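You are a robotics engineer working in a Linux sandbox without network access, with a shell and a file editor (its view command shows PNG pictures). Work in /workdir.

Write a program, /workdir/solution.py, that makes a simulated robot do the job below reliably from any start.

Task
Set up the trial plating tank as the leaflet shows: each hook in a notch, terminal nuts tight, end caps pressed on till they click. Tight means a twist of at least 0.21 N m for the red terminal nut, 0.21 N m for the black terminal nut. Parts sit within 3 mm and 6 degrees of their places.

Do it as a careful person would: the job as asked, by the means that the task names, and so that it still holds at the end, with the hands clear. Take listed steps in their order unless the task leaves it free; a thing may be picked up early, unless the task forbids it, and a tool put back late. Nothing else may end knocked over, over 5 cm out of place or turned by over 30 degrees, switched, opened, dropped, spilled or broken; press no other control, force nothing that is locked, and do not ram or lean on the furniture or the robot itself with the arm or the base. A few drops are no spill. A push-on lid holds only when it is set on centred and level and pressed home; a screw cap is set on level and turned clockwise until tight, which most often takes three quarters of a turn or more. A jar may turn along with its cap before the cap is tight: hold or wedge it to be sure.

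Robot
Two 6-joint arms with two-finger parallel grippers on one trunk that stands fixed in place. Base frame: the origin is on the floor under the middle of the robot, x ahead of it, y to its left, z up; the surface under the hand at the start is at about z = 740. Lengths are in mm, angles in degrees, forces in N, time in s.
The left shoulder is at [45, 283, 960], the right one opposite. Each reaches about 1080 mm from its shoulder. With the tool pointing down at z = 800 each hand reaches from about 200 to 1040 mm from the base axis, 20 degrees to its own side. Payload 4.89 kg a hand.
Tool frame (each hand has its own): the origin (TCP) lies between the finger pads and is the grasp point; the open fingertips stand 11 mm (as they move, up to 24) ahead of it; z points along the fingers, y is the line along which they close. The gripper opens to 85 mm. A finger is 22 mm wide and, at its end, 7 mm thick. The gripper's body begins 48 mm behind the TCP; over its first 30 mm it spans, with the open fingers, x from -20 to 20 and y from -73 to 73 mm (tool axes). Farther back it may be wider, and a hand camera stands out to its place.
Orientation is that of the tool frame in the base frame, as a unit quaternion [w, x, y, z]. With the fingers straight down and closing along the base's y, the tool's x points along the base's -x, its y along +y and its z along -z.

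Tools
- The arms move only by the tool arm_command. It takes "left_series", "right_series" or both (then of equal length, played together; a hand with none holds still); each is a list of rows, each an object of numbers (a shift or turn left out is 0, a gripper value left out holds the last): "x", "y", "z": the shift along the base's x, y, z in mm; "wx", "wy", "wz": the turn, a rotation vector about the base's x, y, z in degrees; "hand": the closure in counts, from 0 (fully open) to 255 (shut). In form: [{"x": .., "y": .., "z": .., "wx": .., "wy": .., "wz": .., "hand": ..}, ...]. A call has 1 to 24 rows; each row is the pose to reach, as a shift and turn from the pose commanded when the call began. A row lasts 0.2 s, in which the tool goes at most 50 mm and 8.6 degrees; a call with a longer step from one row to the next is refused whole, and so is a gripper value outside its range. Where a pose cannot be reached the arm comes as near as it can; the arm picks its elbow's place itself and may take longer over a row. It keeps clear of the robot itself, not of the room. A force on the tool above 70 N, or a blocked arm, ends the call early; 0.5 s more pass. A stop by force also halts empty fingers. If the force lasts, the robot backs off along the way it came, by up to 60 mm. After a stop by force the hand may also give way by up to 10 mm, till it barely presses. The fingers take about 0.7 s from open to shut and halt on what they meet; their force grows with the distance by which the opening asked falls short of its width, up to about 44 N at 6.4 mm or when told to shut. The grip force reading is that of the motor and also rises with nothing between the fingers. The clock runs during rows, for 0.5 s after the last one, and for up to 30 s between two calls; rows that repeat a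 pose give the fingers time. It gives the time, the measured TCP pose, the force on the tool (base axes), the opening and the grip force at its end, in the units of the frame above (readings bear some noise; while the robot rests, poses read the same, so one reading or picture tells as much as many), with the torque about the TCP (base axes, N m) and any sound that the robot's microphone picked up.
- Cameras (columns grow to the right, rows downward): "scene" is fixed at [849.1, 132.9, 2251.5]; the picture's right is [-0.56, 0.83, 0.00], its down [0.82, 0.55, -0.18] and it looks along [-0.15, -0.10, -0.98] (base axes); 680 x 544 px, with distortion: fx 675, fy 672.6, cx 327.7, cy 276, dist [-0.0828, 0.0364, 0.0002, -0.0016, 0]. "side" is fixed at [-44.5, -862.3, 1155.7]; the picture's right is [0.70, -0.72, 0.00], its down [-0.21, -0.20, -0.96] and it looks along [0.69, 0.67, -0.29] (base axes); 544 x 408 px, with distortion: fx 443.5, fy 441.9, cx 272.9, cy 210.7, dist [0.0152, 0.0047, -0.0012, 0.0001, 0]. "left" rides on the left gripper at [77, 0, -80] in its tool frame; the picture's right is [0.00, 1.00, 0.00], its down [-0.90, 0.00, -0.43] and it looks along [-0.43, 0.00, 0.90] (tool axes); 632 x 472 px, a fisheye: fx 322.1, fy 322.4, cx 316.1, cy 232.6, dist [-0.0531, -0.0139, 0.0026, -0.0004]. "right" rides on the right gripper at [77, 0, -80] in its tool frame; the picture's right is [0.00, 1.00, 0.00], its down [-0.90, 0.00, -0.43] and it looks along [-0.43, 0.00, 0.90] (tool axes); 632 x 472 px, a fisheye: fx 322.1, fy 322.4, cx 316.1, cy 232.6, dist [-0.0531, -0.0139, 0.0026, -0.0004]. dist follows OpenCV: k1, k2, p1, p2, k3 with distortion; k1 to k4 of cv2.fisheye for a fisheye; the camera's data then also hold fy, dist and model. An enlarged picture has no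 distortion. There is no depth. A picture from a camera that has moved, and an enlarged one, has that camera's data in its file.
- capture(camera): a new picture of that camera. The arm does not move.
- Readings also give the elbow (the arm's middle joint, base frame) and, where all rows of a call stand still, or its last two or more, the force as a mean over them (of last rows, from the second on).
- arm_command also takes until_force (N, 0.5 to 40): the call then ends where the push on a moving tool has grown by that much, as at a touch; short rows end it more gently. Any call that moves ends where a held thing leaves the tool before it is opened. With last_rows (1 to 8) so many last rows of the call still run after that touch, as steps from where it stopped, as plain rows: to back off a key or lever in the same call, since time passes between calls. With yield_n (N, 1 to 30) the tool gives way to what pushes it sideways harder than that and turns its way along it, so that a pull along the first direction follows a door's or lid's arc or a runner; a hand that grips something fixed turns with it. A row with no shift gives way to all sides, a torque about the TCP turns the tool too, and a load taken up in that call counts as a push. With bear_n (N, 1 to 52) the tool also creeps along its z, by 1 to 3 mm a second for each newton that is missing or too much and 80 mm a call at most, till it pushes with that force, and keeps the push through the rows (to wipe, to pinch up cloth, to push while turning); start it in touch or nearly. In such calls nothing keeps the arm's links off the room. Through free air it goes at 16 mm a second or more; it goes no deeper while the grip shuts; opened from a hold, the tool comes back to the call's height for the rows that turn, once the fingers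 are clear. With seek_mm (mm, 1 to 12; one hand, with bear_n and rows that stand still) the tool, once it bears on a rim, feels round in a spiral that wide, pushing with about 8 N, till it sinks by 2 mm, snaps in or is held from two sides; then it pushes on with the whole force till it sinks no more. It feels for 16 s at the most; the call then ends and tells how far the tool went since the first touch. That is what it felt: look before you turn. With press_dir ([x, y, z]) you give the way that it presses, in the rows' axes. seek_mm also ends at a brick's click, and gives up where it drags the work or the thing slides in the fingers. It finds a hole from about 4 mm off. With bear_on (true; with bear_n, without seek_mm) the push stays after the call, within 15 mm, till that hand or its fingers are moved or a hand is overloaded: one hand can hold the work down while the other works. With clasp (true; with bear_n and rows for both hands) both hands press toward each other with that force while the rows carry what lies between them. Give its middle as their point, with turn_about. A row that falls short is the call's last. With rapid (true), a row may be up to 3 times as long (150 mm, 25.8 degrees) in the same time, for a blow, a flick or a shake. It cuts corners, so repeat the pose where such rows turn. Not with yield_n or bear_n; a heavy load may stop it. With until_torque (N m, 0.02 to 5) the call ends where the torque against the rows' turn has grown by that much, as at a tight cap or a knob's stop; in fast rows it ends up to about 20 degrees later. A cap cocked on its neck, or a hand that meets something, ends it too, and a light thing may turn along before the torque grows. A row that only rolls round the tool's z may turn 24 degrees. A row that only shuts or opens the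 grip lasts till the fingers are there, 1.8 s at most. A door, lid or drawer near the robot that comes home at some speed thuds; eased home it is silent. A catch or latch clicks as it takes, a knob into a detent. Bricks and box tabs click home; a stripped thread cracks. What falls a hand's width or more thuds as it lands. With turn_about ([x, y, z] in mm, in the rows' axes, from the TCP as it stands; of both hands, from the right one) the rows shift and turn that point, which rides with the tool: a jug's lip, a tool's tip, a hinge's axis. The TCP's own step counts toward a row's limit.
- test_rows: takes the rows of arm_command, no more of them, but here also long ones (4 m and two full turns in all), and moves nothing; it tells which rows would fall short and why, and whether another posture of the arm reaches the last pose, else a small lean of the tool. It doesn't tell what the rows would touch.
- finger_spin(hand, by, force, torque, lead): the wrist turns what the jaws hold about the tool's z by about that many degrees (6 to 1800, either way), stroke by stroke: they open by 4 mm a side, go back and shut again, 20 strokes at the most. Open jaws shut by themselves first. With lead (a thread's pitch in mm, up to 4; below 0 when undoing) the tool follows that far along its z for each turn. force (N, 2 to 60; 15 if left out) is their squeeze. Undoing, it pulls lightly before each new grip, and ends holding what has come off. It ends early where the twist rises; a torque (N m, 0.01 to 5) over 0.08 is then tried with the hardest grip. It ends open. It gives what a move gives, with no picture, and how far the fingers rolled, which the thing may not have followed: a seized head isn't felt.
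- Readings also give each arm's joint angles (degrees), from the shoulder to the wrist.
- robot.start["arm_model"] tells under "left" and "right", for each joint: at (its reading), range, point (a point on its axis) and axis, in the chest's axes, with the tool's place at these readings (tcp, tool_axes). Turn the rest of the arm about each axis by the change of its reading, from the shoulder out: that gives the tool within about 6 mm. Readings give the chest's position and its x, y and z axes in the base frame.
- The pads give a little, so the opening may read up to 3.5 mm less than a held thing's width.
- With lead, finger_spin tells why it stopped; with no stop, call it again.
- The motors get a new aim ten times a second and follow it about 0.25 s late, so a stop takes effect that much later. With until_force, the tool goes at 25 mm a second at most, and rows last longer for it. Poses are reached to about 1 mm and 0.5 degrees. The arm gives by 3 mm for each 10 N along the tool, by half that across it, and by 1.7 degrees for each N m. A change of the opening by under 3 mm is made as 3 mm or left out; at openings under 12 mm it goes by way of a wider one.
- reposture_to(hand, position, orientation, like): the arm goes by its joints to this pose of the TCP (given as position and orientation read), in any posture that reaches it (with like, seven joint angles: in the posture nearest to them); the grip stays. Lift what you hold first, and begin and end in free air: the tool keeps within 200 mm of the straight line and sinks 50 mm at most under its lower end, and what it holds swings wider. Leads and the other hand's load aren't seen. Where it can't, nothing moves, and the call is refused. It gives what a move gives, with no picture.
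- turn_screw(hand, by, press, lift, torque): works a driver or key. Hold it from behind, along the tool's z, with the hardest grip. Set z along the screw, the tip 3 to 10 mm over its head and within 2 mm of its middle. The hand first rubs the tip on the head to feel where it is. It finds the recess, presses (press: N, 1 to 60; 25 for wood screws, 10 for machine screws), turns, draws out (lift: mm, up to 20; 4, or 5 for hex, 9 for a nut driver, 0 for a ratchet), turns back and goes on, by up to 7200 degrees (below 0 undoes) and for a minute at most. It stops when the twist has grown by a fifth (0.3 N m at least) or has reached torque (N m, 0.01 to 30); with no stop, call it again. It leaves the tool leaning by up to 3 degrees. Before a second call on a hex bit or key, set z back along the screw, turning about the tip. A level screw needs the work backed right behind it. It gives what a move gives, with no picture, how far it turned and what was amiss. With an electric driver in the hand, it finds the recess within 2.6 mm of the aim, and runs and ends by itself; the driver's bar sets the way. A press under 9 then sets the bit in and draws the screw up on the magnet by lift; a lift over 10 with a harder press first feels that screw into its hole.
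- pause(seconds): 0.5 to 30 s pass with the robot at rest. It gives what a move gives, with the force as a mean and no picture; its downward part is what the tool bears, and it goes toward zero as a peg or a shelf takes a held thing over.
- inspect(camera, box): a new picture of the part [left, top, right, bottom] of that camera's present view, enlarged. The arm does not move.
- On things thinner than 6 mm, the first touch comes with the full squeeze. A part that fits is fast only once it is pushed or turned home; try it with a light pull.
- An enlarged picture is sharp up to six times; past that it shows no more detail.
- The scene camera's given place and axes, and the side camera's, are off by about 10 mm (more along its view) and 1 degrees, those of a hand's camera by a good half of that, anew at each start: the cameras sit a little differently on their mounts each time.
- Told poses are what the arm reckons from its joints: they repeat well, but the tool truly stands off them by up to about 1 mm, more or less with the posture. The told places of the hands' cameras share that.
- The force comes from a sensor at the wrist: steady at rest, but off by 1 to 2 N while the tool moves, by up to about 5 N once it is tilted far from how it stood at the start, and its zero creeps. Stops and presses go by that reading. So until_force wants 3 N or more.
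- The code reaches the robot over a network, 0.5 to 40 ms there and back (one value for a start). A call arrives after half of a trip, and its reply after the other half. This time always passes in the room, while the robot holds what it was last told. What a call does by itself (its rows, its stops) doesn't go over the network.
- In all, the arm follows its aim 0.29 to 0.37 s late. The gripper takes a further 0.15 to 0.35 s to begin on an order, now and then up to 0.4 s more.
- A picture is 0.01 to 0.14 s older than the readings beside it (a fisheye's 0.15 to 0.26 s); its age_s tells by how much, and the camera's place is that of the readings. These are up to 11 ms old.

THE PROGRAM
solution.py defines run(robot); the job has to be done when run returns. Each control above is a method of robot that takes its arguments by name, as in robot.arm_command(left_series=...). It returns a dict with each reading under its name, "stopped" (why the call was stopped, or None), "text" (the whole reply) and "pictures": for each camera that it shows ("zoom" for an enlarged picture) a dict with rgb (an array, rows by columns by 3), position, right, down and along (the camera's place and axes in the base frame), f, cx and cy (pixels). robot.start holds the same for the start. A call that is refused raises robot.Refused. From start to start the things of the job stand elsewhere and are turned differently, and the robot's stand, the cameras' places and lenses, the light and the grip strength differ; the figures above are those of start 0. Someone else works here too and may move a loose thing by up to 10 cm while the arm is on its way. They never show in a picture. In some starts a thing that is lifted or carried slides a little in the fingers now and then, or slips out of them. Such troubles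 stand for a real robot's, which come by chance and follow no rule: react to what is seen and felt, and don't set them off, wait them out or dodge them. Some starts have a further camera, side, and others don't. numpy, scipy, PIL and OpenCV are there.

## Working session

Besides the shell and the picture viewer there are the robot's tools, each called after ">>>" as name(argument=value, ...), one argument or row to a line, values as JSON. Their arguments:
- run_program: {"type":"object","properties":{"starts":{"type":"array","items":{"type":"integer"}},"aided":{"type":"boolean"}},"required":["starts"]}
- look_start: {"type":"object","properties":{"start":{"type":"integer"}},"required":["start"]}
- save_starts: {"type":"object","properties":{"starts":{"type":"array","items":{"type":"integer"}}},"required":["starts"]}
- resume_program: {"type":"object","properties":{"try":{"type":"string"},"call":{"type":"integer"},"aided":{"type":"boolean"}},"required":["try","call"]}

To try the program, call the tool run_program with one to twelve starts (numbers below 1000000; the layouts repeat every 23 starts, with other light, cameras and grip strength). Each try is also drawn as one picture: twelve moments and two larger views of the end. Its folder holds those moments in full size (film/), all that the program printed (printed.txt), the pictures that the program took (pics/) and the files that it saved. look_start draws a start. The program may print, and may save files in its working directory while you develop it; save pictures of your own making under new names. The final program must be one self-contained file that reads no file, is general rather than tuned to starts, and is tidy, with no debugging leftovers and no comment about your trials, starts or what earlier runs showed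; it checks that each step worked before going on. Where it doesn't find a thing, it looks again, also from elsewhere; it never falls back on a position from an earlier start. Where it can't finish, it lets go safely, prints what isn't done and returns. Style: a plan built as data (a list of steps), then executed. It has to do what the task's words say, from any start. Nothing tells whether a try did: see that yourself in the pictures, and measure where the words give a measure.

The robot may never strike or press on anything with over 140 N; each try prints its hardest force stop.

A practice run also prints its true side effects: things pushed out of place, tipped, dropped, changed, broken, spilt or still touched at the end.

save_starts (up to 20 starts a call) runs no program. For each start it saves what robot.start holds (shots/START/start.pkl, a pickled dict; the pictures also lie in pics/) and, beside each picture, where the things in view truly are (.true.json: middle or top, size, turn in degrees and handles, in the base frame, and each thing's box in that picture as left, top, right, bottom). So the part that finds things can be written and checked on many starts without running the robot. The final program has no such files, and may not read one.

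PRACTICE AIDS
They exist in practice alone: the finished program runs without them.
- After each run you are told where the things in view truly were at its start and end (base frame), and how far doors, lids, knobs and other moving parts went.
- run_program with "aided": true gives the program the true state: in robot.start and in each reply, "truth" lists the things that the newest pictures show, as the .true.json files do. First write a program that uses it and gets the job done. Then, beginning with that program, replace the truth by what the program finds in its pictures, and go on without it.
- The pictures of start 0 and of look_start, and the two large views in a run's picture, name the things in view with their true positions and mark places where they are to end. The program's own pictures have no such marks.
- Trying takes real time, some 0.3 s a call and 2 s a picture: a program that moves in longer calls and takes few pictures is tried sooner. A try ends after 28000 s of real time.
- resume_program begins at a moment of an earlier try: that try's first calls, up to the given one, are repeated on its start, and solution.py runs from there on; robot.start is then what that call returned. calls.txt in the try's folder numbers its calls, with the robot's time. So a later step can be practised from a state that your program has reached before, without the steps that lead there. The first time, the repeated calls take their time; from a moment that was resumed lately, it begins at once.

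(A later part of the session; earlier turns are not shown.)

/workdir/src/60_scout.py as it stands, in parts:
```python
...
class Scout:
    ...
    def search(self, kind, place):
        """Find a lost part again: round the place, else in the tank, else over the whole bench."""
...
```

View /workdir/w/a.png

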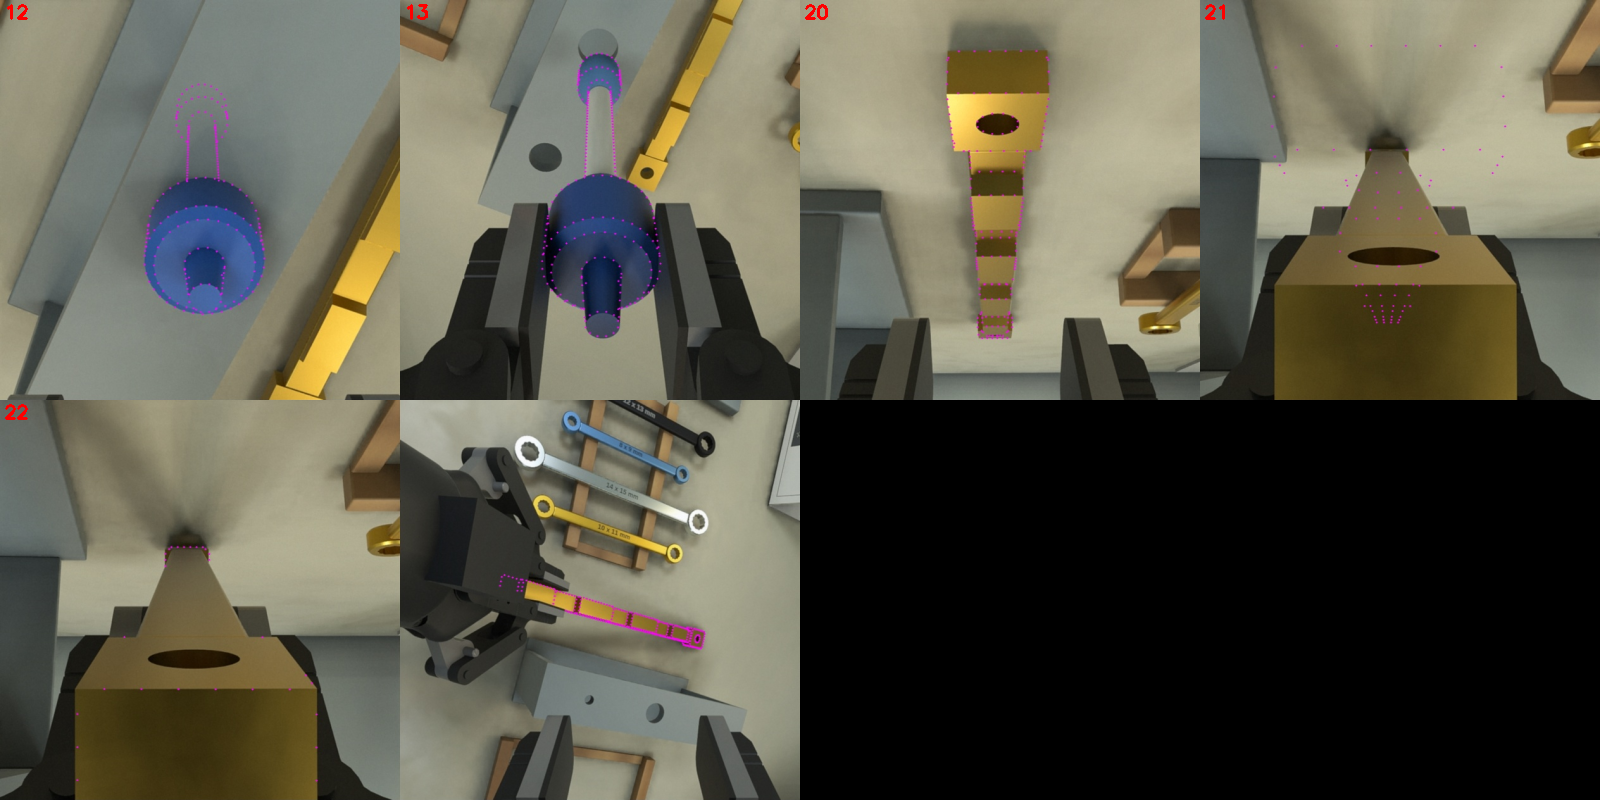

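View /workdir/runs/027_start61/film/06_810s.png

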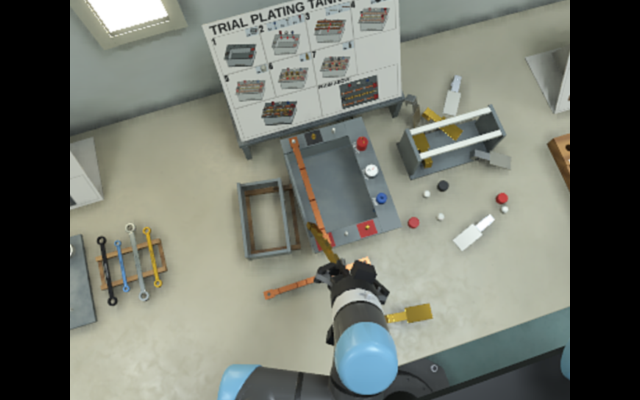

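```bash
cd /workdir; grep -H "> pick pick .* bar" runs/02[1-7]*/trace.txt | python3 -c "
import sys,re
n=0
for l in sys.stdin:
    n+=1
    m=re.search(r'tip\[(-?\d+)',l)
    if abs(int(m.group(1)))>15: print(l[5:150].rstrip())
print(n)"; python3 w/tr.py '027_start59' | cut -c1-5000
```

```text
021_start0/trace.txt: 289 c153 > pick pick cathode bar l c1.2 w13 tip[-18, 0, 1] rel0 tilt0 at[651, 383, 741] cathode bar
021_start0/trace.txt: 323 c173 > pick pick cathode bar l c1.7 w13 tip[18, 0, 1] rel0 tilt0 at[651, 382, 741] cathode bar
021_start2/trace.txt: 227 c118 > pick pick cathode bar r c1.4 w13 tip[-33, 0, -3] rel15 tilt15 at[624, 221, 753] cathode bar
021_start2/trace.txt: 285 c148 > pick pick anode bar l c2.7 w13 tip[-35, 0, 5] rel30 tilt30 at[637, 378, 739] back anode bar
021_start3/trace.txt: 289 c143 > pick pick cathode bar l c1.7 w13 tip[35, 0, 4] rel15 tilt15 at[720, 320, 741] cathode bar
021_start3/trace.txt: 562 c334 > pick pick cathode bar l c5.7 w13 tip[41, 0, 16] rel150 tilt9 at[622, 58, 843] cathode bar
021_start4/trace.txt: 270 c137 > pick pick cathode bar l c2.2 w13 tip[35, 0, 5] rel30 tilt30 at[730, 290, 740] cathode bar
021_start4/trace.txt: 301 c156 > pick pick cathode bar l c4.7 w13 tip[34, 0, 4] rel30 tilt30 at[729, 290, 740] cathode bar
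021_start4/trace.txt: 326 c174 > pick pick cathode bar l c7.2 w13 tip[36, 0, 7] rel30 tilt30 at[730, 290, 740] cathode bar
021_start4/trace.txt: 352 c192 > pick pick cathode bar l c7.5 w13 tip[65, 0, 7] rel15 tilt15 at[730, 290, 740] cathode bar
021_start4/trace.txt: 384 c211 > pick pick cathode bar l c9.0 w13 tip[65, 0, 7] rel15 tilt15 at[729, 290, 740] cathode bar
021_start4/trace.txt: 411 c230 > pick pick cathode bar l c9.5 w13 tip[35, 0, 5] rel30 tilt30 at[729, 290, 740] cathode bar
021_start4/trace.txt: 438 c248 > pick pick cathode bar l c10.4 w13 tip[65, 0, 1] rel0 tilt1 at[730, 290, 740] cathode bar
021_start4/trace.txt: 463 c266 > pick pick cathode bar l c10.9 w13 tip[34, 0, 4] rel30 tilt30 at[729, 290, 740] cathode bar
021_start4/trace.txt: 489 c284 > pick pick cathode bar l c11.7 w13 tip[65, 0, 7] rel15 tilt15 at[730, 290, 740] cathode bar
021_start4/trace.txt: 517 c301 > pick pick cathode bar l c12.6 w13 tip[36, 0, 7] rel30 tilt30 at[729, 290, 740] cathode bar
021_start4/trace.txt: 543 c319 > pick pick cathode bar l c13.4 w13 tip[65, 0, 1] rel0 tilt1 at[730, 290, 741] cathode bar
021_start4/trace.txt: 569 c337 > pick pick cathode bar l c14.1 w13 tip[65, 0, 7] rel15 tilt15 at[730, 290, 740] cathode bar
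021_start4/trace.txt: 599 c356 > pick pick cathode bar l c14.2 w13 tip[34, 0, 4] rel30 tilt30 at[729, 290, 741] cathode bar
021_start4/trace.txt: 626 c374 > pick pick cathode bar l c15.1 w13 tip[63, 0, 1] rel15 tilt15 at[729, 290, 740] cathode bar
021_start4/trace.txt: 652 c392 > pick pick cathode bar l c16.0 w13 tip[34, 0, 4] rel30 tilt30 at[729, 290, 741] cathode bar
021_start4/trace.txt: 742 c448 > pick pick cathode bar l c7.9 w15 tip[-65, 1, 3] rel7 tilt8 at[729, 290, 740] cathode bar
021_start4/trace.txt: 774 c467 > pick pick cathode bar l c9.2 w15 tip[-31, 0, 11] rel45 tilt45 at[729, 290, 740] cathode bar
021_start4/trace.txt: 847 c501 > pick pick cathode bar r c1.2 w13 tip[-18, 0, 1] rel0 tilt0 at[348, 52, 741] cathode bar
021_start4/trace.txt: 893 c528 > pick pick anode bar r c2.0 w13 tip[33, 0, -3] rel15 tilt20 at[573, 171, 751] back anode bar
021_start5/trace.txt: 285 c147 > pick pick anode bar r c2.4 w13 tip[-35, 0, 5] rel30 tilt30 at[461, -3, 740] back anode bar
021_start7/trace.txt: 287 c147 > pick pick anode bar r c6.0 w13 tip[-65, 0, 7] rel45 tilt45 at[731, 73, 755] back anode bar
021_start8/trace.txt: 278 c135 > pick pick cathode bar l c5.1 w13 tip[38, 0, 10] rel150 tilt30 at[798, 261, 754] cathode bar
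022_start32/trace.txt: 532 c314 > pick pick cathode bar l c1.1 w13 tip[-18, 0, -3] rel0 tilt5 at[697, 277, 754] cathode bar
022_start32/trace.txt: 579 c341 > pick pick anode bar r c6.2 w13 tip[31, 0, 4] rel60 tilt60 at[631, 182, 755] back anode bar
022_start33/trace.txt: 806 c504 > pick pick cathode bar l c1.1 w13 tip[18, 0, -3] rel0 tilt6 at[838, 124, 754] cathode bar
022_start36/trace.txt:1530 c950 > pick pick anode bar r c5.3 w13 tip[-32, 0, 3] rel45 tilt45 at[774, 37, 754] narrow back anode bar
022_start37/trace.txt: 534 c310 > pick pick cathode bar l c2.2 w13 tip[-35, 0, 5] rel30 tilt30 at[648, 428, 740] cathode bar
022_start37/trace.txt: 581 c343 > pick pick cathode bar l c2.1 w13 tip[34, 0, 4] rel30 tilt30 at[647, 430, 740] cathode bar
022_start37/trace.txt: 631 c370 > pick pick anode bar r c6.0 w13 tip[33, 0, 5] rel60 tilt60 at[706, 179, 754] back anode bar
022_start38/trace.txt: 718 c421 > pick pick cathode bar l c6.4 w13 tip[-65, 0, 7] rel45 tilt45 at[684, 458, 740] cathode bar
022_start38/trace.txt: 835 c480 > pick pick anode bar r c1.2 w13 tip[-18, 0, 1] rel0 tilt0 at[503, 159, 740] back anode bar
022_start39/trace.txt: 749 c441 > pick pick cathode bar l c5.1 w13 tip[-34, 0, 13] rel165 tilt15 at[589, 312, 755] cathode bar
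022_start42/trace.txt: 736 c433 > pick pick cathode bar l c1.1 w13 tip[-18, 0, -3] rel0 tilt0 at[775, 171, 753] cathode bar
022_start45/trace.txt: 692 c402 > pick pick cathode bar r c1.3 w13 tip[36, 0, -3] rel0 tilt0 at[664, 214, 755] cathode bar
022_start45/trace.txt: 743 c429 > pick pick anode bar r c3.6 w13 tip[36, 0, 7] rel45 tilt45 at[590, 118, 754] back anode bar
023_start42/trace.txt:2745 c915 > pick pick cathode bar r c6.0 w13 tip[-18, 0, -3] rel0 tilt0 at[642, -69, 862] back anode bar
024_start40/trace.txt: 703 c420 > pick pick anode bar r c4.2 w13 tip[36, 0, 7] rel45 tilt45 at[600, 222, 755] back anode bar
024_start46/trace.txt: 552 c324 > pick pick cathode bar l c1.2 w13 tip[-18, 0, 1] rel0 tilt1 at[652, 382, 740] cathode bar
024_start46/trace.txt: 623 c368 > pick pick cathode bar l c5.6 w13 tip[64, 0, 4] rel15 tilt15 at[707, 351, 741] cathode bar
024_start48/trace.txt: 490 c290 > pick pick cathode bar r c1.4 w13 tip[-33, 0, -3] rel15 tilt15 at[624, 221, 754] cathode bar
024_start48/trace.txt: 550 c320 > pick pick anode bar l c2.8 w13 tip[-35, 0, 5] rel30 tilt30 at[637, 378, 740] back anode bar
024_start48/trace.txt: 620 c358 > pick pick anode bar l c2.9 w13 tip[-36, 0, 7] rel15 tilt31 at[605, 273, 747] back anode bar
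024_start49/trace.txt: 789 c477 > pick pick cathode bar l c2.8 w13 tip[-18, 0, 7] rel15 tilt15 at[721, 320, 740] cathode bar
024_start49/trace.txt: 848 c513 > pick pick cathode bar l c5.7 w15 tip[-32, -10, 8] rel90 tilt34 at[644, 49, 829] cathode bar
024_start49/trace.txt: 941 c558 > pick pick anode bar l c9.5 w13 tip[-66, 0, 5] rel15 tilt15 at[721, 208, 754] narrow back anode bar
024_start49/trace.txt: 986 c582 > pick pick anode bar l c9.3 w13 tip[-67, 0, 1] rel15 tilt15 at[722, 207, 754] back anode bar
024_start49/trace.txt:1024 c604 > pick pick anode bar l c11.2 w13 tip[-66, 0, 4] rel15 tilt15 at[722, 207, 755] back anode bar
024_start50/trace.txt: 593 c337 > pick pick cathode bar l c6.7 w15 tip[70, 0, 4] rel22 tilt23 at[729, 289, 741] cathode bar
024_start50/trace.txt: 660 c370 > pick pick cathode bar l c1.2 w13 tip[-18, 0, 1] rel0 tilt0 at[347, 53, 741] cathode bar
024_start50/trace.txt: 700 c396 > pick pick anode bar l c2.0 w13 tip[33, 0, -3] rel15 tilt19 at[572, 171, 751] back anode bar
024_start50/trace.txt: 766 c436 > pick pick anode bar l c2.9 w13 tip[35, 0, 5] rel30 tilt34 at[571, 161, 751] back anode bar
024_start51/trace.txt: 643 c395 > pick pick anode bar l c2.5 w13 tip[-35, 0, 5] rel30 tilt30 at[461, -2, 740] back anode bar
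024_start53/trace.txt: 554 c332 > pick pick anode bar r c5.9 w13 tip[-64, 0, 6] rel45 tilt45 at[732, 71, 754] back anode bar
027_start55/trace.txt: 890 c532 > pick pick anode bar r c7.8 w13 tip[33, 0, 4] rel60 tilt60 at[631, 183, 754] back anode bar
027_start59/trace.txt:1350 c798 > pick pick anode bar r c6.9 w13 tip[24, 0, 7] rel60 tilt60 at[774, 38, 754] back anode bar
027_start60/trace.txt: 591 c354 > pick pick anode bar r c6.9 w13 tip[24, 0, 7] rel60 tilt60 at[706, 180, 754] back anode bar
027_start61/trace.txt: 753 c438 > pick pick cathode bar l c7.7 w13 tip[-64, 0, 6] rel45 tilt45 at[684, 458, 741] cathode bar
027_start63/trace.txt: 622 c367 > pick pick anode bar l c6.0 w13 tip[24, 0, 7] rel45 tilt45 at[601, 222, 754] back anode bar
027_start64/trace.txt:1007 c622 > pick pick anode bar l c4.4 w13 tip[19, 0, -2] rel30 tilt30 at[664, 119, 754] back anode bar
178
027_start59 (cf)(cf)(cf)(cf)(cf)(cf)(cf)(comb)(cf)(comb)(comb)(cf no)(comb)(cf no)missing {'panel': 1} #-2 SLIDErack<c492 arm_command stopped in row 4 (right hand): the held thing left the tool; the commanded pose is now the measured one><c492 the right arm did not get there (stopped in row 4 (right hand): the held thing left the tool; the commanded po> SLIDErack<shut 0.00>(reloc)<c516 the fingers did not get hold of the rack> k<sight F 0.00 n1>(cf(comb) no)(reloc) #-1 #0 ks<g2 0.66 0.66 [0.3,-0.0,0.1,-0.2,-0.0,-6.6] n4>s<c599 stopped in row 13 (left hand): the held thing left the tool; the commanded pose is now the measured one><c601 the left arm was stopped in row 13 (left hand): the held thing left the tool; the commanded pose is now the me><LOAD left 12.90 26.00 <heater [822,-99,958] z[-0.0,-0.0,1.0] s0.00>>r<c606 stopped in row 10 (left hand): the held thing left the tool; the commanded pose is now the measured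 one><c606 the left arm was stopped in row 10 (left hand): the held thing left the tool; the commanded pose is now the me><LOAD left 0.00 13 <heater [472,200,775] z[-0.13,-0.99,0.07] s0.00>>(SEARCH)(comb)[[<heater [458,239,750] z[-0.34,-0.94,0.07] s0.61>]] ks-0, #1 khs-0, #2 ks-0, #3 ks1, #4 ks0, #5 k<unshi F 0.26 n28><g2 0.36 0.61 [1.7,0.2,-10.7,-1.5,-17.6,-0.5] n29>h<g2 0.56 0.58 [0.7,-0.8,-2.8,-2.1,0.3,-0.1] n30>s0, #6 ks8,T #7 k<sight T 0.40 n37>s8,T #8 kr(cf) ks8,T #9 k<t8:24>(cf)<c1006 the fingers did not get hold of the cap> ks3,* #10 kr(cf) ks4,* #11 kh<shut 0.00><c1125 the fingers did not get hold of the cap>h<c1138 arm_command stopped in row 1 (left hand): the held thing left the tool; the commanded pose is now the measured one><shut 0.00><c1140 the fingers did not get hold of the cap>h<shut 0.00><c1155 the fingers did not get hold of the cap>h<shut 0.00><c1170 the fingers did not get hold of the cap>r<unshi T 0.42 n66>(cf)(reloc)(cf)(cf)(cf)(cf)(cf)(cf)(cf)(comb) khs4,* #12 k<shut 0.00>(reloc)(cf)<c1384 the fingers did not get hold of the panel> kr<c1397 arm_command stopped in row 19 (right hand): the held thing left the tool; the commanded pose is now the measured one><HEARD thud><c1397 the right arm did not get there (stopped in row 19 (right hand): the held thing left the tool; the commanded p><LOAD right 0.00 20.00 <panel [524,-101,848] z[-0.18,0.96,0.22] s0.00>>(SEARCH)(comb) SLIDErack(reloc)(cf(comb) no)(AGAIN)(SEARCH)(comb)[[<panel [581,-185,751] z[-0.62,0.78,0.01] s0.58>]](comb) ks<al 0.44 [1.6,0.1]>7, #13(AGAIN)(SEARCH)(comb)(AGAIN)(SEAR
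```

```bash
cd /workdir; sed -n 1,440p src/70_grips.py
```

```text
# ---------------------------------------------------------------------------------------------
# Grips. A hold is the tool's pose in the frame of the part that it holds.
# ---------------------------------------------------------------------------------------------

ALL_ROUND = bearing(np.arange(0, 180, 15))
GAPE, NARROW_GAPE = 14.0, 7.0


def grip_sites(kind):
    """Where a part may be pinched: a point between the pads, the axes along which they may close, the width."""
    if kind in HANGERS:
        thickness = np.ptp(SHAPES[kind].boxes[-1, :, 1])
        return ([((0, y, z), [EX], 20) for y, z in ((0, 6), (2, -4), (9.7, -14), (9.7, -24))]
                + [((0, 9.8, z), [EX], 38) for z in (-47, -65, -88)]
                + [((0, 0, 0), [EY], 23.4)] + [((0, 9.8, z), [EY], thickness) for z in (-55, -85)])
    if kind in BARS:
        ridges = SHAPES[kind].boxes[3:, :, 0].mean(1)
        return ([((x, 0, 7), [EY], 13.2) for x in (0, -12, 12, -24, 24, -38, 38, -65, 65)]
                + [((x, 0, 7.5), [EZ], 15) for x in ridges])
    if kind in SMALL:
        height, width = SHAPES[kind].bounds[1, 2], 2 * SHAPES[kind].bounds[1, 0]
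        return [((0, 0, 0.62 * height), ALL_ROUND, width), ((0, 0, height / 2), [EZ], height)]
    head, rod = {"heater": (26, 13.6), "thermometer": (32, 5.9), "air pipe": (24, 7.8)}[kind]
    return [((0, 0, 18 if kind == "heater" else 9), ALL_ROUND, head)] + [((0, 0, z), ALL_ROUND[::2], rod) for z in (-30, -60)]


def opens_round(shape, holds, opening, margin):
    """At which holds the open fingers get round a shape with that much to spare."""
    balls, free = gripper_balls(opening, True), np.ones(len(holds), bool)
    for back in (0, 10, 22, 45):
        free[free] = (shape.distance(apply(holds[free] @ shift(z=-back), balls[:, :3])) - balls[:, 3]).min(1) >= margin
    return free


def looseness(kind, holds, width):
    """A cost for each hold, from how little of the pads touches the part; infinite if it cannot be had."""
    shape, tip = SHAPES[kind], finger_reach(width)
    pad = np.array([(x, 0, tip - z) for x in range(-10, 11, 2) for z in np.r_[0.5:8, 9:36:2]])
    touch = np.all([shape.distance(apply(holds, pad + EY * side * (width / 2 - 0.5))) < 0 for side in SIDES], 0)
    weight = touch / np.maximum(touch.sum(1, keepdims=True), 1)
    centre = weight @ pad
    grasp = np.sqrt((weight * norm(pad - centre[:, None]) ** 2).sum(1)) + 0.1
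    bite = (touch * (tip - pad[:, 2])).max(1) + 0.1
    lever = norm(apply(inverse(holds), shape.middle[None])[:, 0] - centre)
    cost = 7 / bite + (0.12 if kind in BARS else 0.025) * lever / grasp + 0.08 * np.abs(centre[:, 0])
    cost += 1.5 * (width < 3) + (kind in BARS) * np.minimum((lever / 28) ** 2, 1.5)
    usable = bite > 2
    usable[usable] = opens_round(shape, holds[usable], width + NARROW_GAPE, 2.5)
    return np.where(usable, cost, np.inf)


@cache
def grips(kind):
    """Holds, their widths and their costs."""
    found = []
    for anchor, axes, width in grip_sites(kind):
        ways = np.array([(apply(turn(axis, np.arange(0, 360, 15)), [EX if axis[2] else EZ])[:, 0], [axis] * 24) for axis in axes])
        z, y = ways.transpose(1, 0, 2, 3).reshape(2, -1, 3)
        depths = (-2, 1.5, 4, 7) if kind in SMALL + INSTRUMENTS else (0, 2, 3.5, 6, 10)
        holds = np.vstack([pose(frame(z, cross(y, z)), anchor + z * (depth - finger_reach(width))) for depth in depths])
        cost = looseness(kind, holds, width)
        holds, cost = holds[np.isfinite(cost)], cost[np.isfinite(cost)]
        found += [(holds @ turn(EZ, flip), np.full(len(cost), float(width)), cost) for flip in (0, 180)]
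    return tuple(np.concatenate(column) for column in zip(*found))


@cache
def attitudes():
    """Rotations of a tool that points anywhere from straight down to nearly level."""
    ways = np.array([bearing(a) * np.sin(t) - EZ * np.cos(t) for t in np.radians(np.arange(0.1, 76, 7.5))
                     for a in spread(0, 360, min(360, 9 / np.sin(t)))])
    R = (pose(frame(ways, (0.6, 0.1, 0.8)))[:, None] @ turn(EZ, np.arange(0, 360, 10)))[..., :3, :3].reshape(-1, 3, 3)
    return R[np.abs(R[:, 2, 1]) < 0.6]


def skewed_grips(part, admits):
    """Holds, widths and costs as from grips, but with the pads askew to the faces that they pinch.
    The part gives way or jams as they shut, so that these serve only to get it out into the open."""
    shape, found = part.shape, [(np.zeros((0, 4, 4)), [], [])]
    skin, R = shape.surface(0.6), part.pose[:3, :3].T @ attitudes()
    for anchor, axes, width in grip_sites(part.kind) + [((x, 0, 6), [EZ], 12) for x in (-10, 10) if part.kind in HANGERS]:
        axes = np.vstack([axes, np.negative(axes)])
        axes = axes[(R[:, :, 1] @ axes.T).argmax(1)]
        skew = angle_between(axes, R[:, :, 1])
        k = np.nonzero(skew < 47)[0]
        k = k[admits(part.pose @ pose(R[k], anchor) @ shift(z=-16), width)]
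        near = np.float32(skin - anchor)[norm(skin - anchor) < 40]
        x, y, z = np.float32(R[k]).transpose(2, 0, 1) @ near.T
        faces = [np.abs(axes[k] @ near.T - side * width / 2) < 0.8 for side in SIDES]
        lever = norm(shape.middle - anchor)
        for aside, depth in itertools.product((-6, 0, 6), (1, 4, 7, 11)):
            inside, well_inside = (np.abs(x - aside) < 11) & (z < depth), np.abs(x - aside) < 9
            ends = [np.where(inside, side * y, -99).max(1) for side in SIDES]
            bite = np.min([np.where(face & well_inside, depth - z, 0).max(1)
                           * (np.where(face & inside, side * y, -99).max(1) > end - 0.5)
                           for side, face, end in zip(SIDES, faces, ends)], 0)
            good = (bite > 3) & (sum(ends) < 70)
            spans = np.ceil(sum(ends)[good] / 3) * 3
            offsets = np.c_[np.full(len(spans), aside), (ends[1] - ends[0])[good] / 2, depth - finger_reach(spans)]
            found.append((pose(R[k[good]], anchor) @ pose(None, offsets), spans, skew[k[good]] / 15 + 8 / bite[good] + lever / 100))
    return tuple(np.concatenate(column) for column in zip(*found))


def squared(hold, width):
    """The turn, in a part's frame, that sets it square to the pads of a skewed hold."""
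    closing, pivot = hold[:3, 1], apply(hold, EZ * (finger_reach(width) - 4))
    axis = np.eye(3)[np.abs(closing).argmax()]
    R = Rotation.align_vectors([closing], [axis * np.sign(axis @ closing)])[0].as_matrix()
    return pose(R, pivot - R @ pivot)


def rests(kind):
    """The ways in which a part lies stable on the bench (which way is down in its frame), and how
    many further moves each of them calls for."""
    if kind in HANGERS:
        return [((0, -89, -20.5), 0), (EY, 0.3), ((47.5, 0, 9), 0.3), ((-47.5, 0, 9), 0.3)]
    if kind in BARS:
        return [(-EZ, 0), (EZ, 1)]
    around = bearing(np.arange(0, 360, 15))
    if kind in SMALL:
        return [(-EZ, 0), (EZ, 2)] + [(way, 1) for way in around]
    slope = {"heater": 0.068, "thermometer": 0.138, "air pipe": 0.047}[kind]
    return [(way - slope * EZ, 0) for way in around]


@dataclass(eq=False)
class Step:
    """Seat a part of a kind at a place in the tank's frame; steps with no kind clear and tidy the bench."""
    label: str
    kind: str = None
    place: tuple = None

    @property
    def turns(self):
        """How the part may be turned about the vertical."""
        return (0,) if self.kind in HANGERS else (0, 180) if self.kind in BARS + ("heater",) else range(0, 360, 15)

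    @property
    def entry(self):
        """How far over its seat the part is quite free."""
        return 125 if self.kind in HANGERS else 100 if self.kind in INSTRUMENTS else POST_TOP - self.place[2]

    @property
    def drops(self):
        """How far over its seat it may be let go."""
        return (0, 3, 6) if self.kind in HANGERS + INSTRUMENTS else (3.5,) if self.kind == "cap" else (0,)


@dataclass
class Move:
    """What to do next with a part: pick, seat, pass, rest or slide it. The part is to be at the pose,
    and the arm's tool at the hold, its fingers open by gape more than the width."""
    cost: float
    action: str = None
    part: Thing = None
    arm: Arm = None
    pose: np.ndarray = None
    hold: np.ndarray = None
    width: float = 0.0
    gape: float = GAPE
    drop: float = 0.0
    way_out: np.ndarray = None
    skewed: bool = False


NO_MOVE = Move(np.inf)
PASS_COST, REST_COST, HOVER = 2.0, 4.5, 25.0


def tilt_of(tools):
    return angle_between(tools[..., :3, 2], -EZ)


def strain(arm, tools, opening, stand_off, skip):
    """A cost for the tool at each pose, from its tilt and from how near it comes to things and
    to the joints' limits; infinite where it cannot be. A shift by stand_off must be free too, or
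    else the way back along the tool."""
    stand_off = -STAND_OFF * tools[:, :3, 2] if stand_off is None else stand_off
    world, q, cost = arm.rig.world, arm.joints(tools), (tilt_of(tools) / 55) ** 2
    cost += np.maximum(0, 1 - np.minimum(q - arm.limits[0], arm.limits[1] - q).min(1) / 15)
    cost[~np.isfinite(cost)] = np.inf
    balls, worst, snagged = gripper_balls(opening, True), np.full(len(tools), 9.0), np.zeros(len(tools), bool)
    for share in (0, 1, 0.15, 0.4, 0.7):
        k = np.nonzero(np.isfinite(cost))[0]
        there = moved(tools[k], share * np.broadcast_to(stand_off, (len(tools), 3))[k])
        centres = apply(there, balls[:, :3])
        gap = np.where((centres[..., 2] - balls[:, 3]).min(1) < world.top + 0.2, -1.0, 9.0)
        gap[gap > 0] = world.clearance(centres[gap > 0], balls[:, 3], skip, 5, bench=False, clutter=False)
        if share in (0, 1):
            links = arm.clearance(arm.joints(there[gap > 1]), False, opening, skip, links_only=not share)
            gap[gap > 1] = np.where(links > 6, gap[gap > 1], -1)
            snagged[k[gap > 1]] |= world.snags(centres[gap > 1, ::3], balls[::3, 3])
        worst[k] = np.minimum(worst[k], gap)
        cost[worst < 1] = np.inf
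    return cost + 0.3 * np.maximum(4.5 - worst, 0) + 2.5 * snagged


def share_well(hold, width, theirs, their_width, margin):
    """Can a gripper come, shut and open at their hold while another has this hold on the same part?"""
    own, fingers, to_own = gripper_balls(width, True), finger_shape(width), inverse(hold) @ theirs
    for gape, back in ((GAPE, 0), (0, 0), (GAPE, 25)):
        balls = gripper_balls(their_width + gape, True)
        centres = apply(to_own @ shift(z=-back), balls[:, :3])
        if ((fingers.distance(centres) - balls[:, 3]).min() < margin
                or (cdist(centres, own[:, :3]) - balls[:, 3:] - own[:, 3]).min() < margin):
            return False
    return True


def cheapest(moves):
    return min(moves, key=lambda move: move.cost, default=NO_MOVE)


def along_legs(legs):
    """Shifts, about 5 mm apart, along a way."""
    corners = np.cumsum(legs, 0)
    return np.vstack([np.linspace(a, b, int(norm(b - a) / 5) + 2)[1:] for a, b in zip([0 * EZ, *corners], corners)])


class Planner:
    """Chooses the moves that take one part to the seat of a step; with no step, to a free place on the bench."""

    def __init__(self, rig, part, step=None, skewed=False):
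        self.rig, self.world, self.part, self.step, self.skewed = rig, rig.world, part, step, skewed
        self.skip, self._takers, self._part_costs = (part,), {}, {}
        self.holds, self.widths, self.costs = skewed_grips(part, self.admits) if skewed else grips(part.kind)
        if part.seat and part.kind in SMALL:
            self.costs = np.where(self.suits(self.holds, self.widths), self.costs, np.inf)

    def admits(self, tools, opening):
        """A rough test: which tool poses are within reach and not deep in anything."""
        balls, free = gripper_balls(opening), np.any([arm.reaches(tools) for arm in self.rig.arms], 0)
        free[free] = self.world.clearance(apply(tools[free], balls[:, :3]), balls[:, 3], self.skip, 3, clutter=False) > -12
        return free

    # --- what to do with the part in hand

    def seating(self, arm, hold, width):
        """The best way to seat the part with this hold."""
        step = self.step
        if step is None or not self.suits(hold[None], width)[0]:
            return NO_MOVE
        seats = self.world.tank.pose @ shift(*step.place) @ turn(EZ, np.array(step.turns))
        for drop in step.drops:
            tools = moved(seats, drop * EZ) @ hold
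            cost = strain(arm, tools, width + 10, (step.entry + HOVER) * EZ, self.skip) + 0.15 * drop
            usable = np.isfinite(cost)
            cost[usable] = np.maximum(cost[usable], strain(arm, tools[usable], width + 10, None, self.skip))
            if np.isfinite(cost).any():
                effort = np.nan_to_num(np.abs(arm.joints(tools)[:, 5])) / 400
                return Move(cost.min(), "seat", self.part, arm, seats[(cost + effort).argmin()], hold, width, drop=drop)
        return NO_MOVE

    def suits(self, holds, widths):
        """Which holds can seat this kind of part at all."""
        kind, tilt = self.part.kind, tilt_of(holds)
        tips = holds[:, :3, 3] + holds[:, :3, 2] * np.reshape(finger_reach(widths), (-1, 1))
        if kind in SMALL:
            return (tilt < 4) & (tips[:, 2] > 6) & (norm(tips[:, :2]) < (1.8 if kind in NUTS else 6))
        if kind in BARS:
            return (tilt < 50) & (np.abs(holds[:, 1, 1]) > 0.9) & (np.abs(tips[:, 0]) < 30)
        return (tilt < 50) & (tips[:, 2] > (-15 if kind in HANGERS else -4))

    def takers(self, arm):
        """The best ways for an arm to seat the part if it may take it as it likes."""
        if arm not in self._takers:
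            options = np.nonzero(self.suits(self.holds, self.widths))[0] if self.step else np.zeros(0, int)
            if len(self.step.turns if self.step else ()) > 2:
                options = options[np.abs(self.holds[options, 1, 1]) > 0.999]
            merit = self.costs[options] + (tilt_of(self.holds[options]) / 55) ** 2
            moves = ((k, self.seating(arm, self.holds[k], self.widths[k])) for k in options[np.argsort(merit)][:240])
            found = ((move.cost + self.costs[k] + self.mistrust(move.hold), move) for k, move in moves if move.action)
            self._takers[arm] = sorted(itertools.islice(found, 120 if self.part.kind in BARS else 14), key=lambda pair: pair[0])
        return self._takers[arm]

    def passing(self, arm, hold, width, limit):
        """The best way to hand the part to the other arm for seating."""
        rolls = turn(EZ, np.arange(0, 360, 45) if self.step and len(self.step.turns) > 2 else np.zeros(1))
        tries, margin = 0, 1.2 if arm.held else 2.8
        for cost, taker in self.takers(arm.other):
            if cost + PASS_COST >= limit or tries > 5:
                break
            for theirs in rolls @ taker.hold:
                if share_well(hold, width, theirs, taker.width, margin) and share_well(theirs, taker.width, hold, width, margin):
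                    tries += 1
                    strain, where = self.meeting(arm, hold, width, theirs, taker.width)
                    if np.isfinite(strain):
                        return Move(cost + PASS_COST + strain, "pass", self.part, arm.other, where, theirs, taker.width)
        return NO_MOVE

    def meeting(self, arm, hold, width, theirs, their_width):
        """Cost and pose of the part at which both arms can have their holds on it."""
        level = frame(-(hold[:3, 2] + theirs[:3, 2]) + 1e-3, hold[:3, 2] - theirs[:3, 2] + 1e-3 * EX).T
        turns = np.array([turn(EZ, np.arange(0, 360, 20)) @ turn(EX, a) @ turn(EY, b) @ pose(level)
                          for a in (0, -35, 35, -70, 70) for b in (0, -25, 25)]).reshape(-1, 4, 4)
        places = np.array([(max(400, self.world.front + 120) + x, y, self.world.top + z)
                           for x in (0, 100) for y in (0, -150, 150) for z in (170, 280)])
        poses = moved(turns @ shift(*-self.part.shape.middle), places[:, None]).reshape(-1, 4, 4)
        over_tank = (np.abs(apply(inverse(self.world.tank.pose), places)[:, :2]) < (190, 150)).all(1)
        cost = np.repeat((places[:, 2] - self.world.top) / 500 + over_tank, len(turns))
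        sides = ((arm, hold, width), (arm.other, theirs, their_width))
        for one, its, _ in sides:
            for tools in (poses @ its, poses @ its @ shift(z=-STAND_OFF)):
                q = one.joints(tools)
                cost += 0.1 * (tilt_of(tools) / 55) ** 2 + np.maximum(0, 1 - np.minimum(q - one.limits[0], one.limits[1] - q).min(1) / 20)
        wrists = [(poses @ its @ shift(z=-TOOL_LENGTH))[:, 1, 3] * one.side for one, its, _ in sides]
        cost += np.maximum(0, sum(wrists) + 100) / 60 + self.whim(len(cost))
        best = np.argsort(cost)[:min(60, np.isfinite(cost).sum())]
        for k in np.array_split(best, 4):
            if not len(k):
                break
            joints = [one.joints(poses[k] @ its) for one, its, _ in sides]
            (a, a_sizes), (b, b_sizes) = (one.balls(q, size + GAPE, False) for (one, _, size), q in zip(sides, joints))
            apart = norm(a[:, :, None] - b[:, None]) - a_sizes[:, None] - b_sizes
            gap = np.minimum(apart[:, :LINKS].min((1, 2)), apart[:, :, :LINKS].min((1, 2)))
            for one, its, size in sides:
                for back in (0, STAND_OFF):
                    gap = np.minimum(gap, one.clearance(one.joints(poses[k] @ its @ shift(z=-back)), False, size + GAPE, self.skip))
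            gap = np.minimum(gap, self.world.clearance(apply(poses[k], self.part.shape.sparse_skin), 0, self.skip))
            if gap.max() > 25:
                return cost[k[(gap > 25).argmax()]], poses[k[(gap > 25).argmax()]]
        return np.inf, None

    @cached_property
    def free_places(self):
        """The two roomiest places near the front of the bench."""
        nearest = max(350, self.world.front + 100)
        cells = np.array([(nearest + x, y, self.world.top + 8) for x in range(0, 170, 25) for y in range(-500, 500, 25)])
        room = [replace(thing, pose=thing.home).distance(cells) for thing in self.world.things if thing.home is not None]
        room = np.min([*room, self.world.gaps(cells, 0, self.skip, 150, bench=False)], 0)
        merit = room - np.abs(cells[:, :2] - (nearest + 70, 0)) @ (0.1, 0.08)
        first = cells[merit.argmax()]
        return first, cells[(merit - 1e3 * (norm(cells - first) < 180)).argmax()]

    def resting(self, arm, hold, width):
        """The best way to put the part down where it is easy to take up again; at worst just as it hangs."""
        shape, balls, poses, cost = self.part.shape, gripper_balls(width + GAPE, True), [], []
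        for down, further in rests(self.part.kind) + [(hold[:3, 2], 3)]:
            lying = pose(frame(-unit(down), (0.6, 0.1, 0.8)).T) @ shift(*-shape.middle)
            lying = moved(lying, EZ * (1 - apply(lying, shape.skin)[:, 2].min()))
            tool = lying @ hold
            rise, slope = max(0, 0.5 + (balls[:, 3] - apply(tool, balls[:, :3])[:, 2]).max()), abs(tool[2, 1])
            if tilt_of(tool) < 78 and slope < 0.7 and rise < 15:
                poses += [moved(turn(EZ, np.arange(0, 360, 30)) @ lying, (*place[:2], self.world.top + rise))
                          for place in self.free_places]
                futile = self.part.rests * bool(self.step) * (3 if abs(lying[2, 2] - self.part.pose[2, 2]) < 0.3 else 1)
                cost += [REST_COST * (1 + further) + futile + slope + rise / (1 if self.part.kind in SMALL else 8)] * 24
        if not poses:
            return NO_MOVE
        poses, cost = np.vstack(poses), np.array(cost)
        cost += 0.15 * np.maximum(0, 30 - self.world.clearance(apply(poses, shape.sparse_skin), 0, self.skip, bench=False))
        cost += strain(arm, poses @ hold, width + GAPE, None, self.skip) + self.whim(len(cost))
        return Move(cost.min(), "rest", self.part, arm, poses[cost.argmin()], hold, width) if np.isfinite(cost.min()) else NO_MOVE

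    def onward(self, arm, hold, width, limit=np.inf):
        """The best next move for an arm that has this hold on the part."""
        best = self.seating(arm, hold, width)
        best = replace(best, cost=best.cost + self.mistrust(hold))
        if min(best.cost, limit) > PASS_COST + 0.5:
            best = cheapest([best, self.passing(arm, hold, width, min(best.cost, limit))])
        if min(best.cost, limit) > REST_COST:
            best = cheapest([best, self.resting(arm, hold, width)])
        return best

    def mistrust(self, holds):
        """A cost for holds like those that have failed."""
        return sum(1.5 * np.exp(-norm(holds[..., :3, 3] - failed[:3, 3]) / 12) for failed in self.part.failed)

    def whim(self, count):
        """Random costs, so that a move that has not helped is not planned just the same again."""
        return self.rig.random.random(count) * min(len(self.part.failed) + self.part.rests, 4) / 2

    # --- getting the part out

    @cached_property
    def holders(self):
        """The stand or the tank, if the part is an instrument that sticks in one of their holes."""
        rod = apply(self.part.pose, np.linspace(0, self.part.shape.bounds[0, 2], 30)[:, None] * EZ)
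        return [thing for thing in self.world.all("stand", "tank") if self.part.kind in INSTRUMENTS and thing.distance(rod).min() < -1.5]

    @cached_property
    def ways(self):
        """Ways out to try, as tuples of legs, the plainest first."""
        lengthwise = self.part.pose[:3, 2] * np.sign(self.part.pose[2, 2])
        if self.holders:
            return [(tuple(lengthwise * 125),)]
        nearest = min(self.world.all(*FIXTURES), key=lambda fixture: fixture.distance(self.part.middle)[0])
        ways = [[lift * EZ] for lift in (70, 140)] + [[3 * EZ, run * lengthwise, 70 * EZ] for run in (50, 130)]
        ways += [[rise * EZ, run * way, lift * EZ] for run in (12, 40, 90, 160) for rise in (4, 22, 50) for lift in (70, 140)
                 for way in bearing(heading(nearest.pose) + np.arange(0, 360, 30))]
        return [tuple(map(tuple, legs)) for legs in ways]

    def part_cost(self, legs):
        """What it costs to move the part alone along the legs: it may brush loose parts, and nothing else."""
        if legs not in self._part_costs:
            skin, shifts, loose = self.part.skin, along_legs(legs), self.world.loose
            skip, cost = [self.part, *loose, *self.holders], np.inf
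            allowed = self.world.clearance(skin, 0, skip, 2, bench=False, clutter=False) - 1
            if (self.world.clearance(skin + shifts[-1], 0, self.skip, 12) > 10
                    and self.world.clearance(skin + shifts[:, None], 0, skip, 2, bench=False, clutter=False).min() > allowed):
                brushed = self.world.clearance(skin + shifts[:, None], 0, [self.part, *self.world.without(*loose)], 2,
                                               bench=False, clutter=False).min() < -1
                cost = norm(np.array(legs)).sum() / 400 + 0.15 * len(legs) + 2 * brushed
            self._part_costs[legs] = cost
        return self._part_costs[legs]

    def way_out(self, arm, hold, width):
        """Cost and corners (as shifts) of the best way to take the part out into free air."""
        tool, balls, best = self.part.pose @ hold, gripper_balls(width, True), (np.inf, None)
        skip = [self.part, *self.world.loose]
        turned_skin = apply(self.part.pose @ squared(hold, width), self.part.shape.skin) if self.skewed else None
        backward = [] if self.holders else [((0, 0, 5), tuple(-130 * tool[:3, 2]))]
        for number, legs in enumerate(self.ways[:2] + backward + self.ways[2:]):
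            if best[0] < 1 + number / 40:
                break
            cost = self.part_cost(legs)
            if cost >= best[0]:
                continue
            shifts = along_legs(legs)
            tools = moved(tool, shifts[::-2])
            if (arm.reaches(tools).all() and arm.clearance(arm.joints(tools[:1]), False, width, self.skip)[0] > 4
                    and self.world.clearance(apply(tools, balls[:, :3]), balls[:, 3], skip, 3, clutter=False).min() > 0.2
                    and not (self.skewed and self.world.clearance(turned_skin + shifts[shifts[:, 2] > 55, None], 0, skip, 3,
                                                                  bench=False, clutter=False).min(initial=3) < 1)):
                best = cost, np.cumsum(legs, 0)
        return best

    def approaches(self, numbers):
        """Those of the numbered holds at which the open fingers can get: cost, arm, number and gape."""
        options, tools = [], self.part.pose @ self.holds[numbers]
        for arm, width in itertools.product(self.rig.arms, np.unique(self.widths[numbers])):
            k = np.nonzero(self.widths[numbers] == width)[0]
            for gape, extra in ((GAPE, 0), (NARROW_GAPE, 1)):
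                cost = strain(arm, tools[k], width + gape, None, self.skip) + self.costs[numbers[k]] + extra
                cost += 3 * np.abs(tools[k, 2, 1]) * (abs(self.part.pose[2, 2]) < 0.3) + self.mistrust(self.holds[numbers[k]])
                options += [(c, arm, j, gape) for c, j in zip(cost, numbers[k]) if np.isfinite(c)]
                k = k[~np.isfinite(cost)]
        return options

    def picking(self):
```

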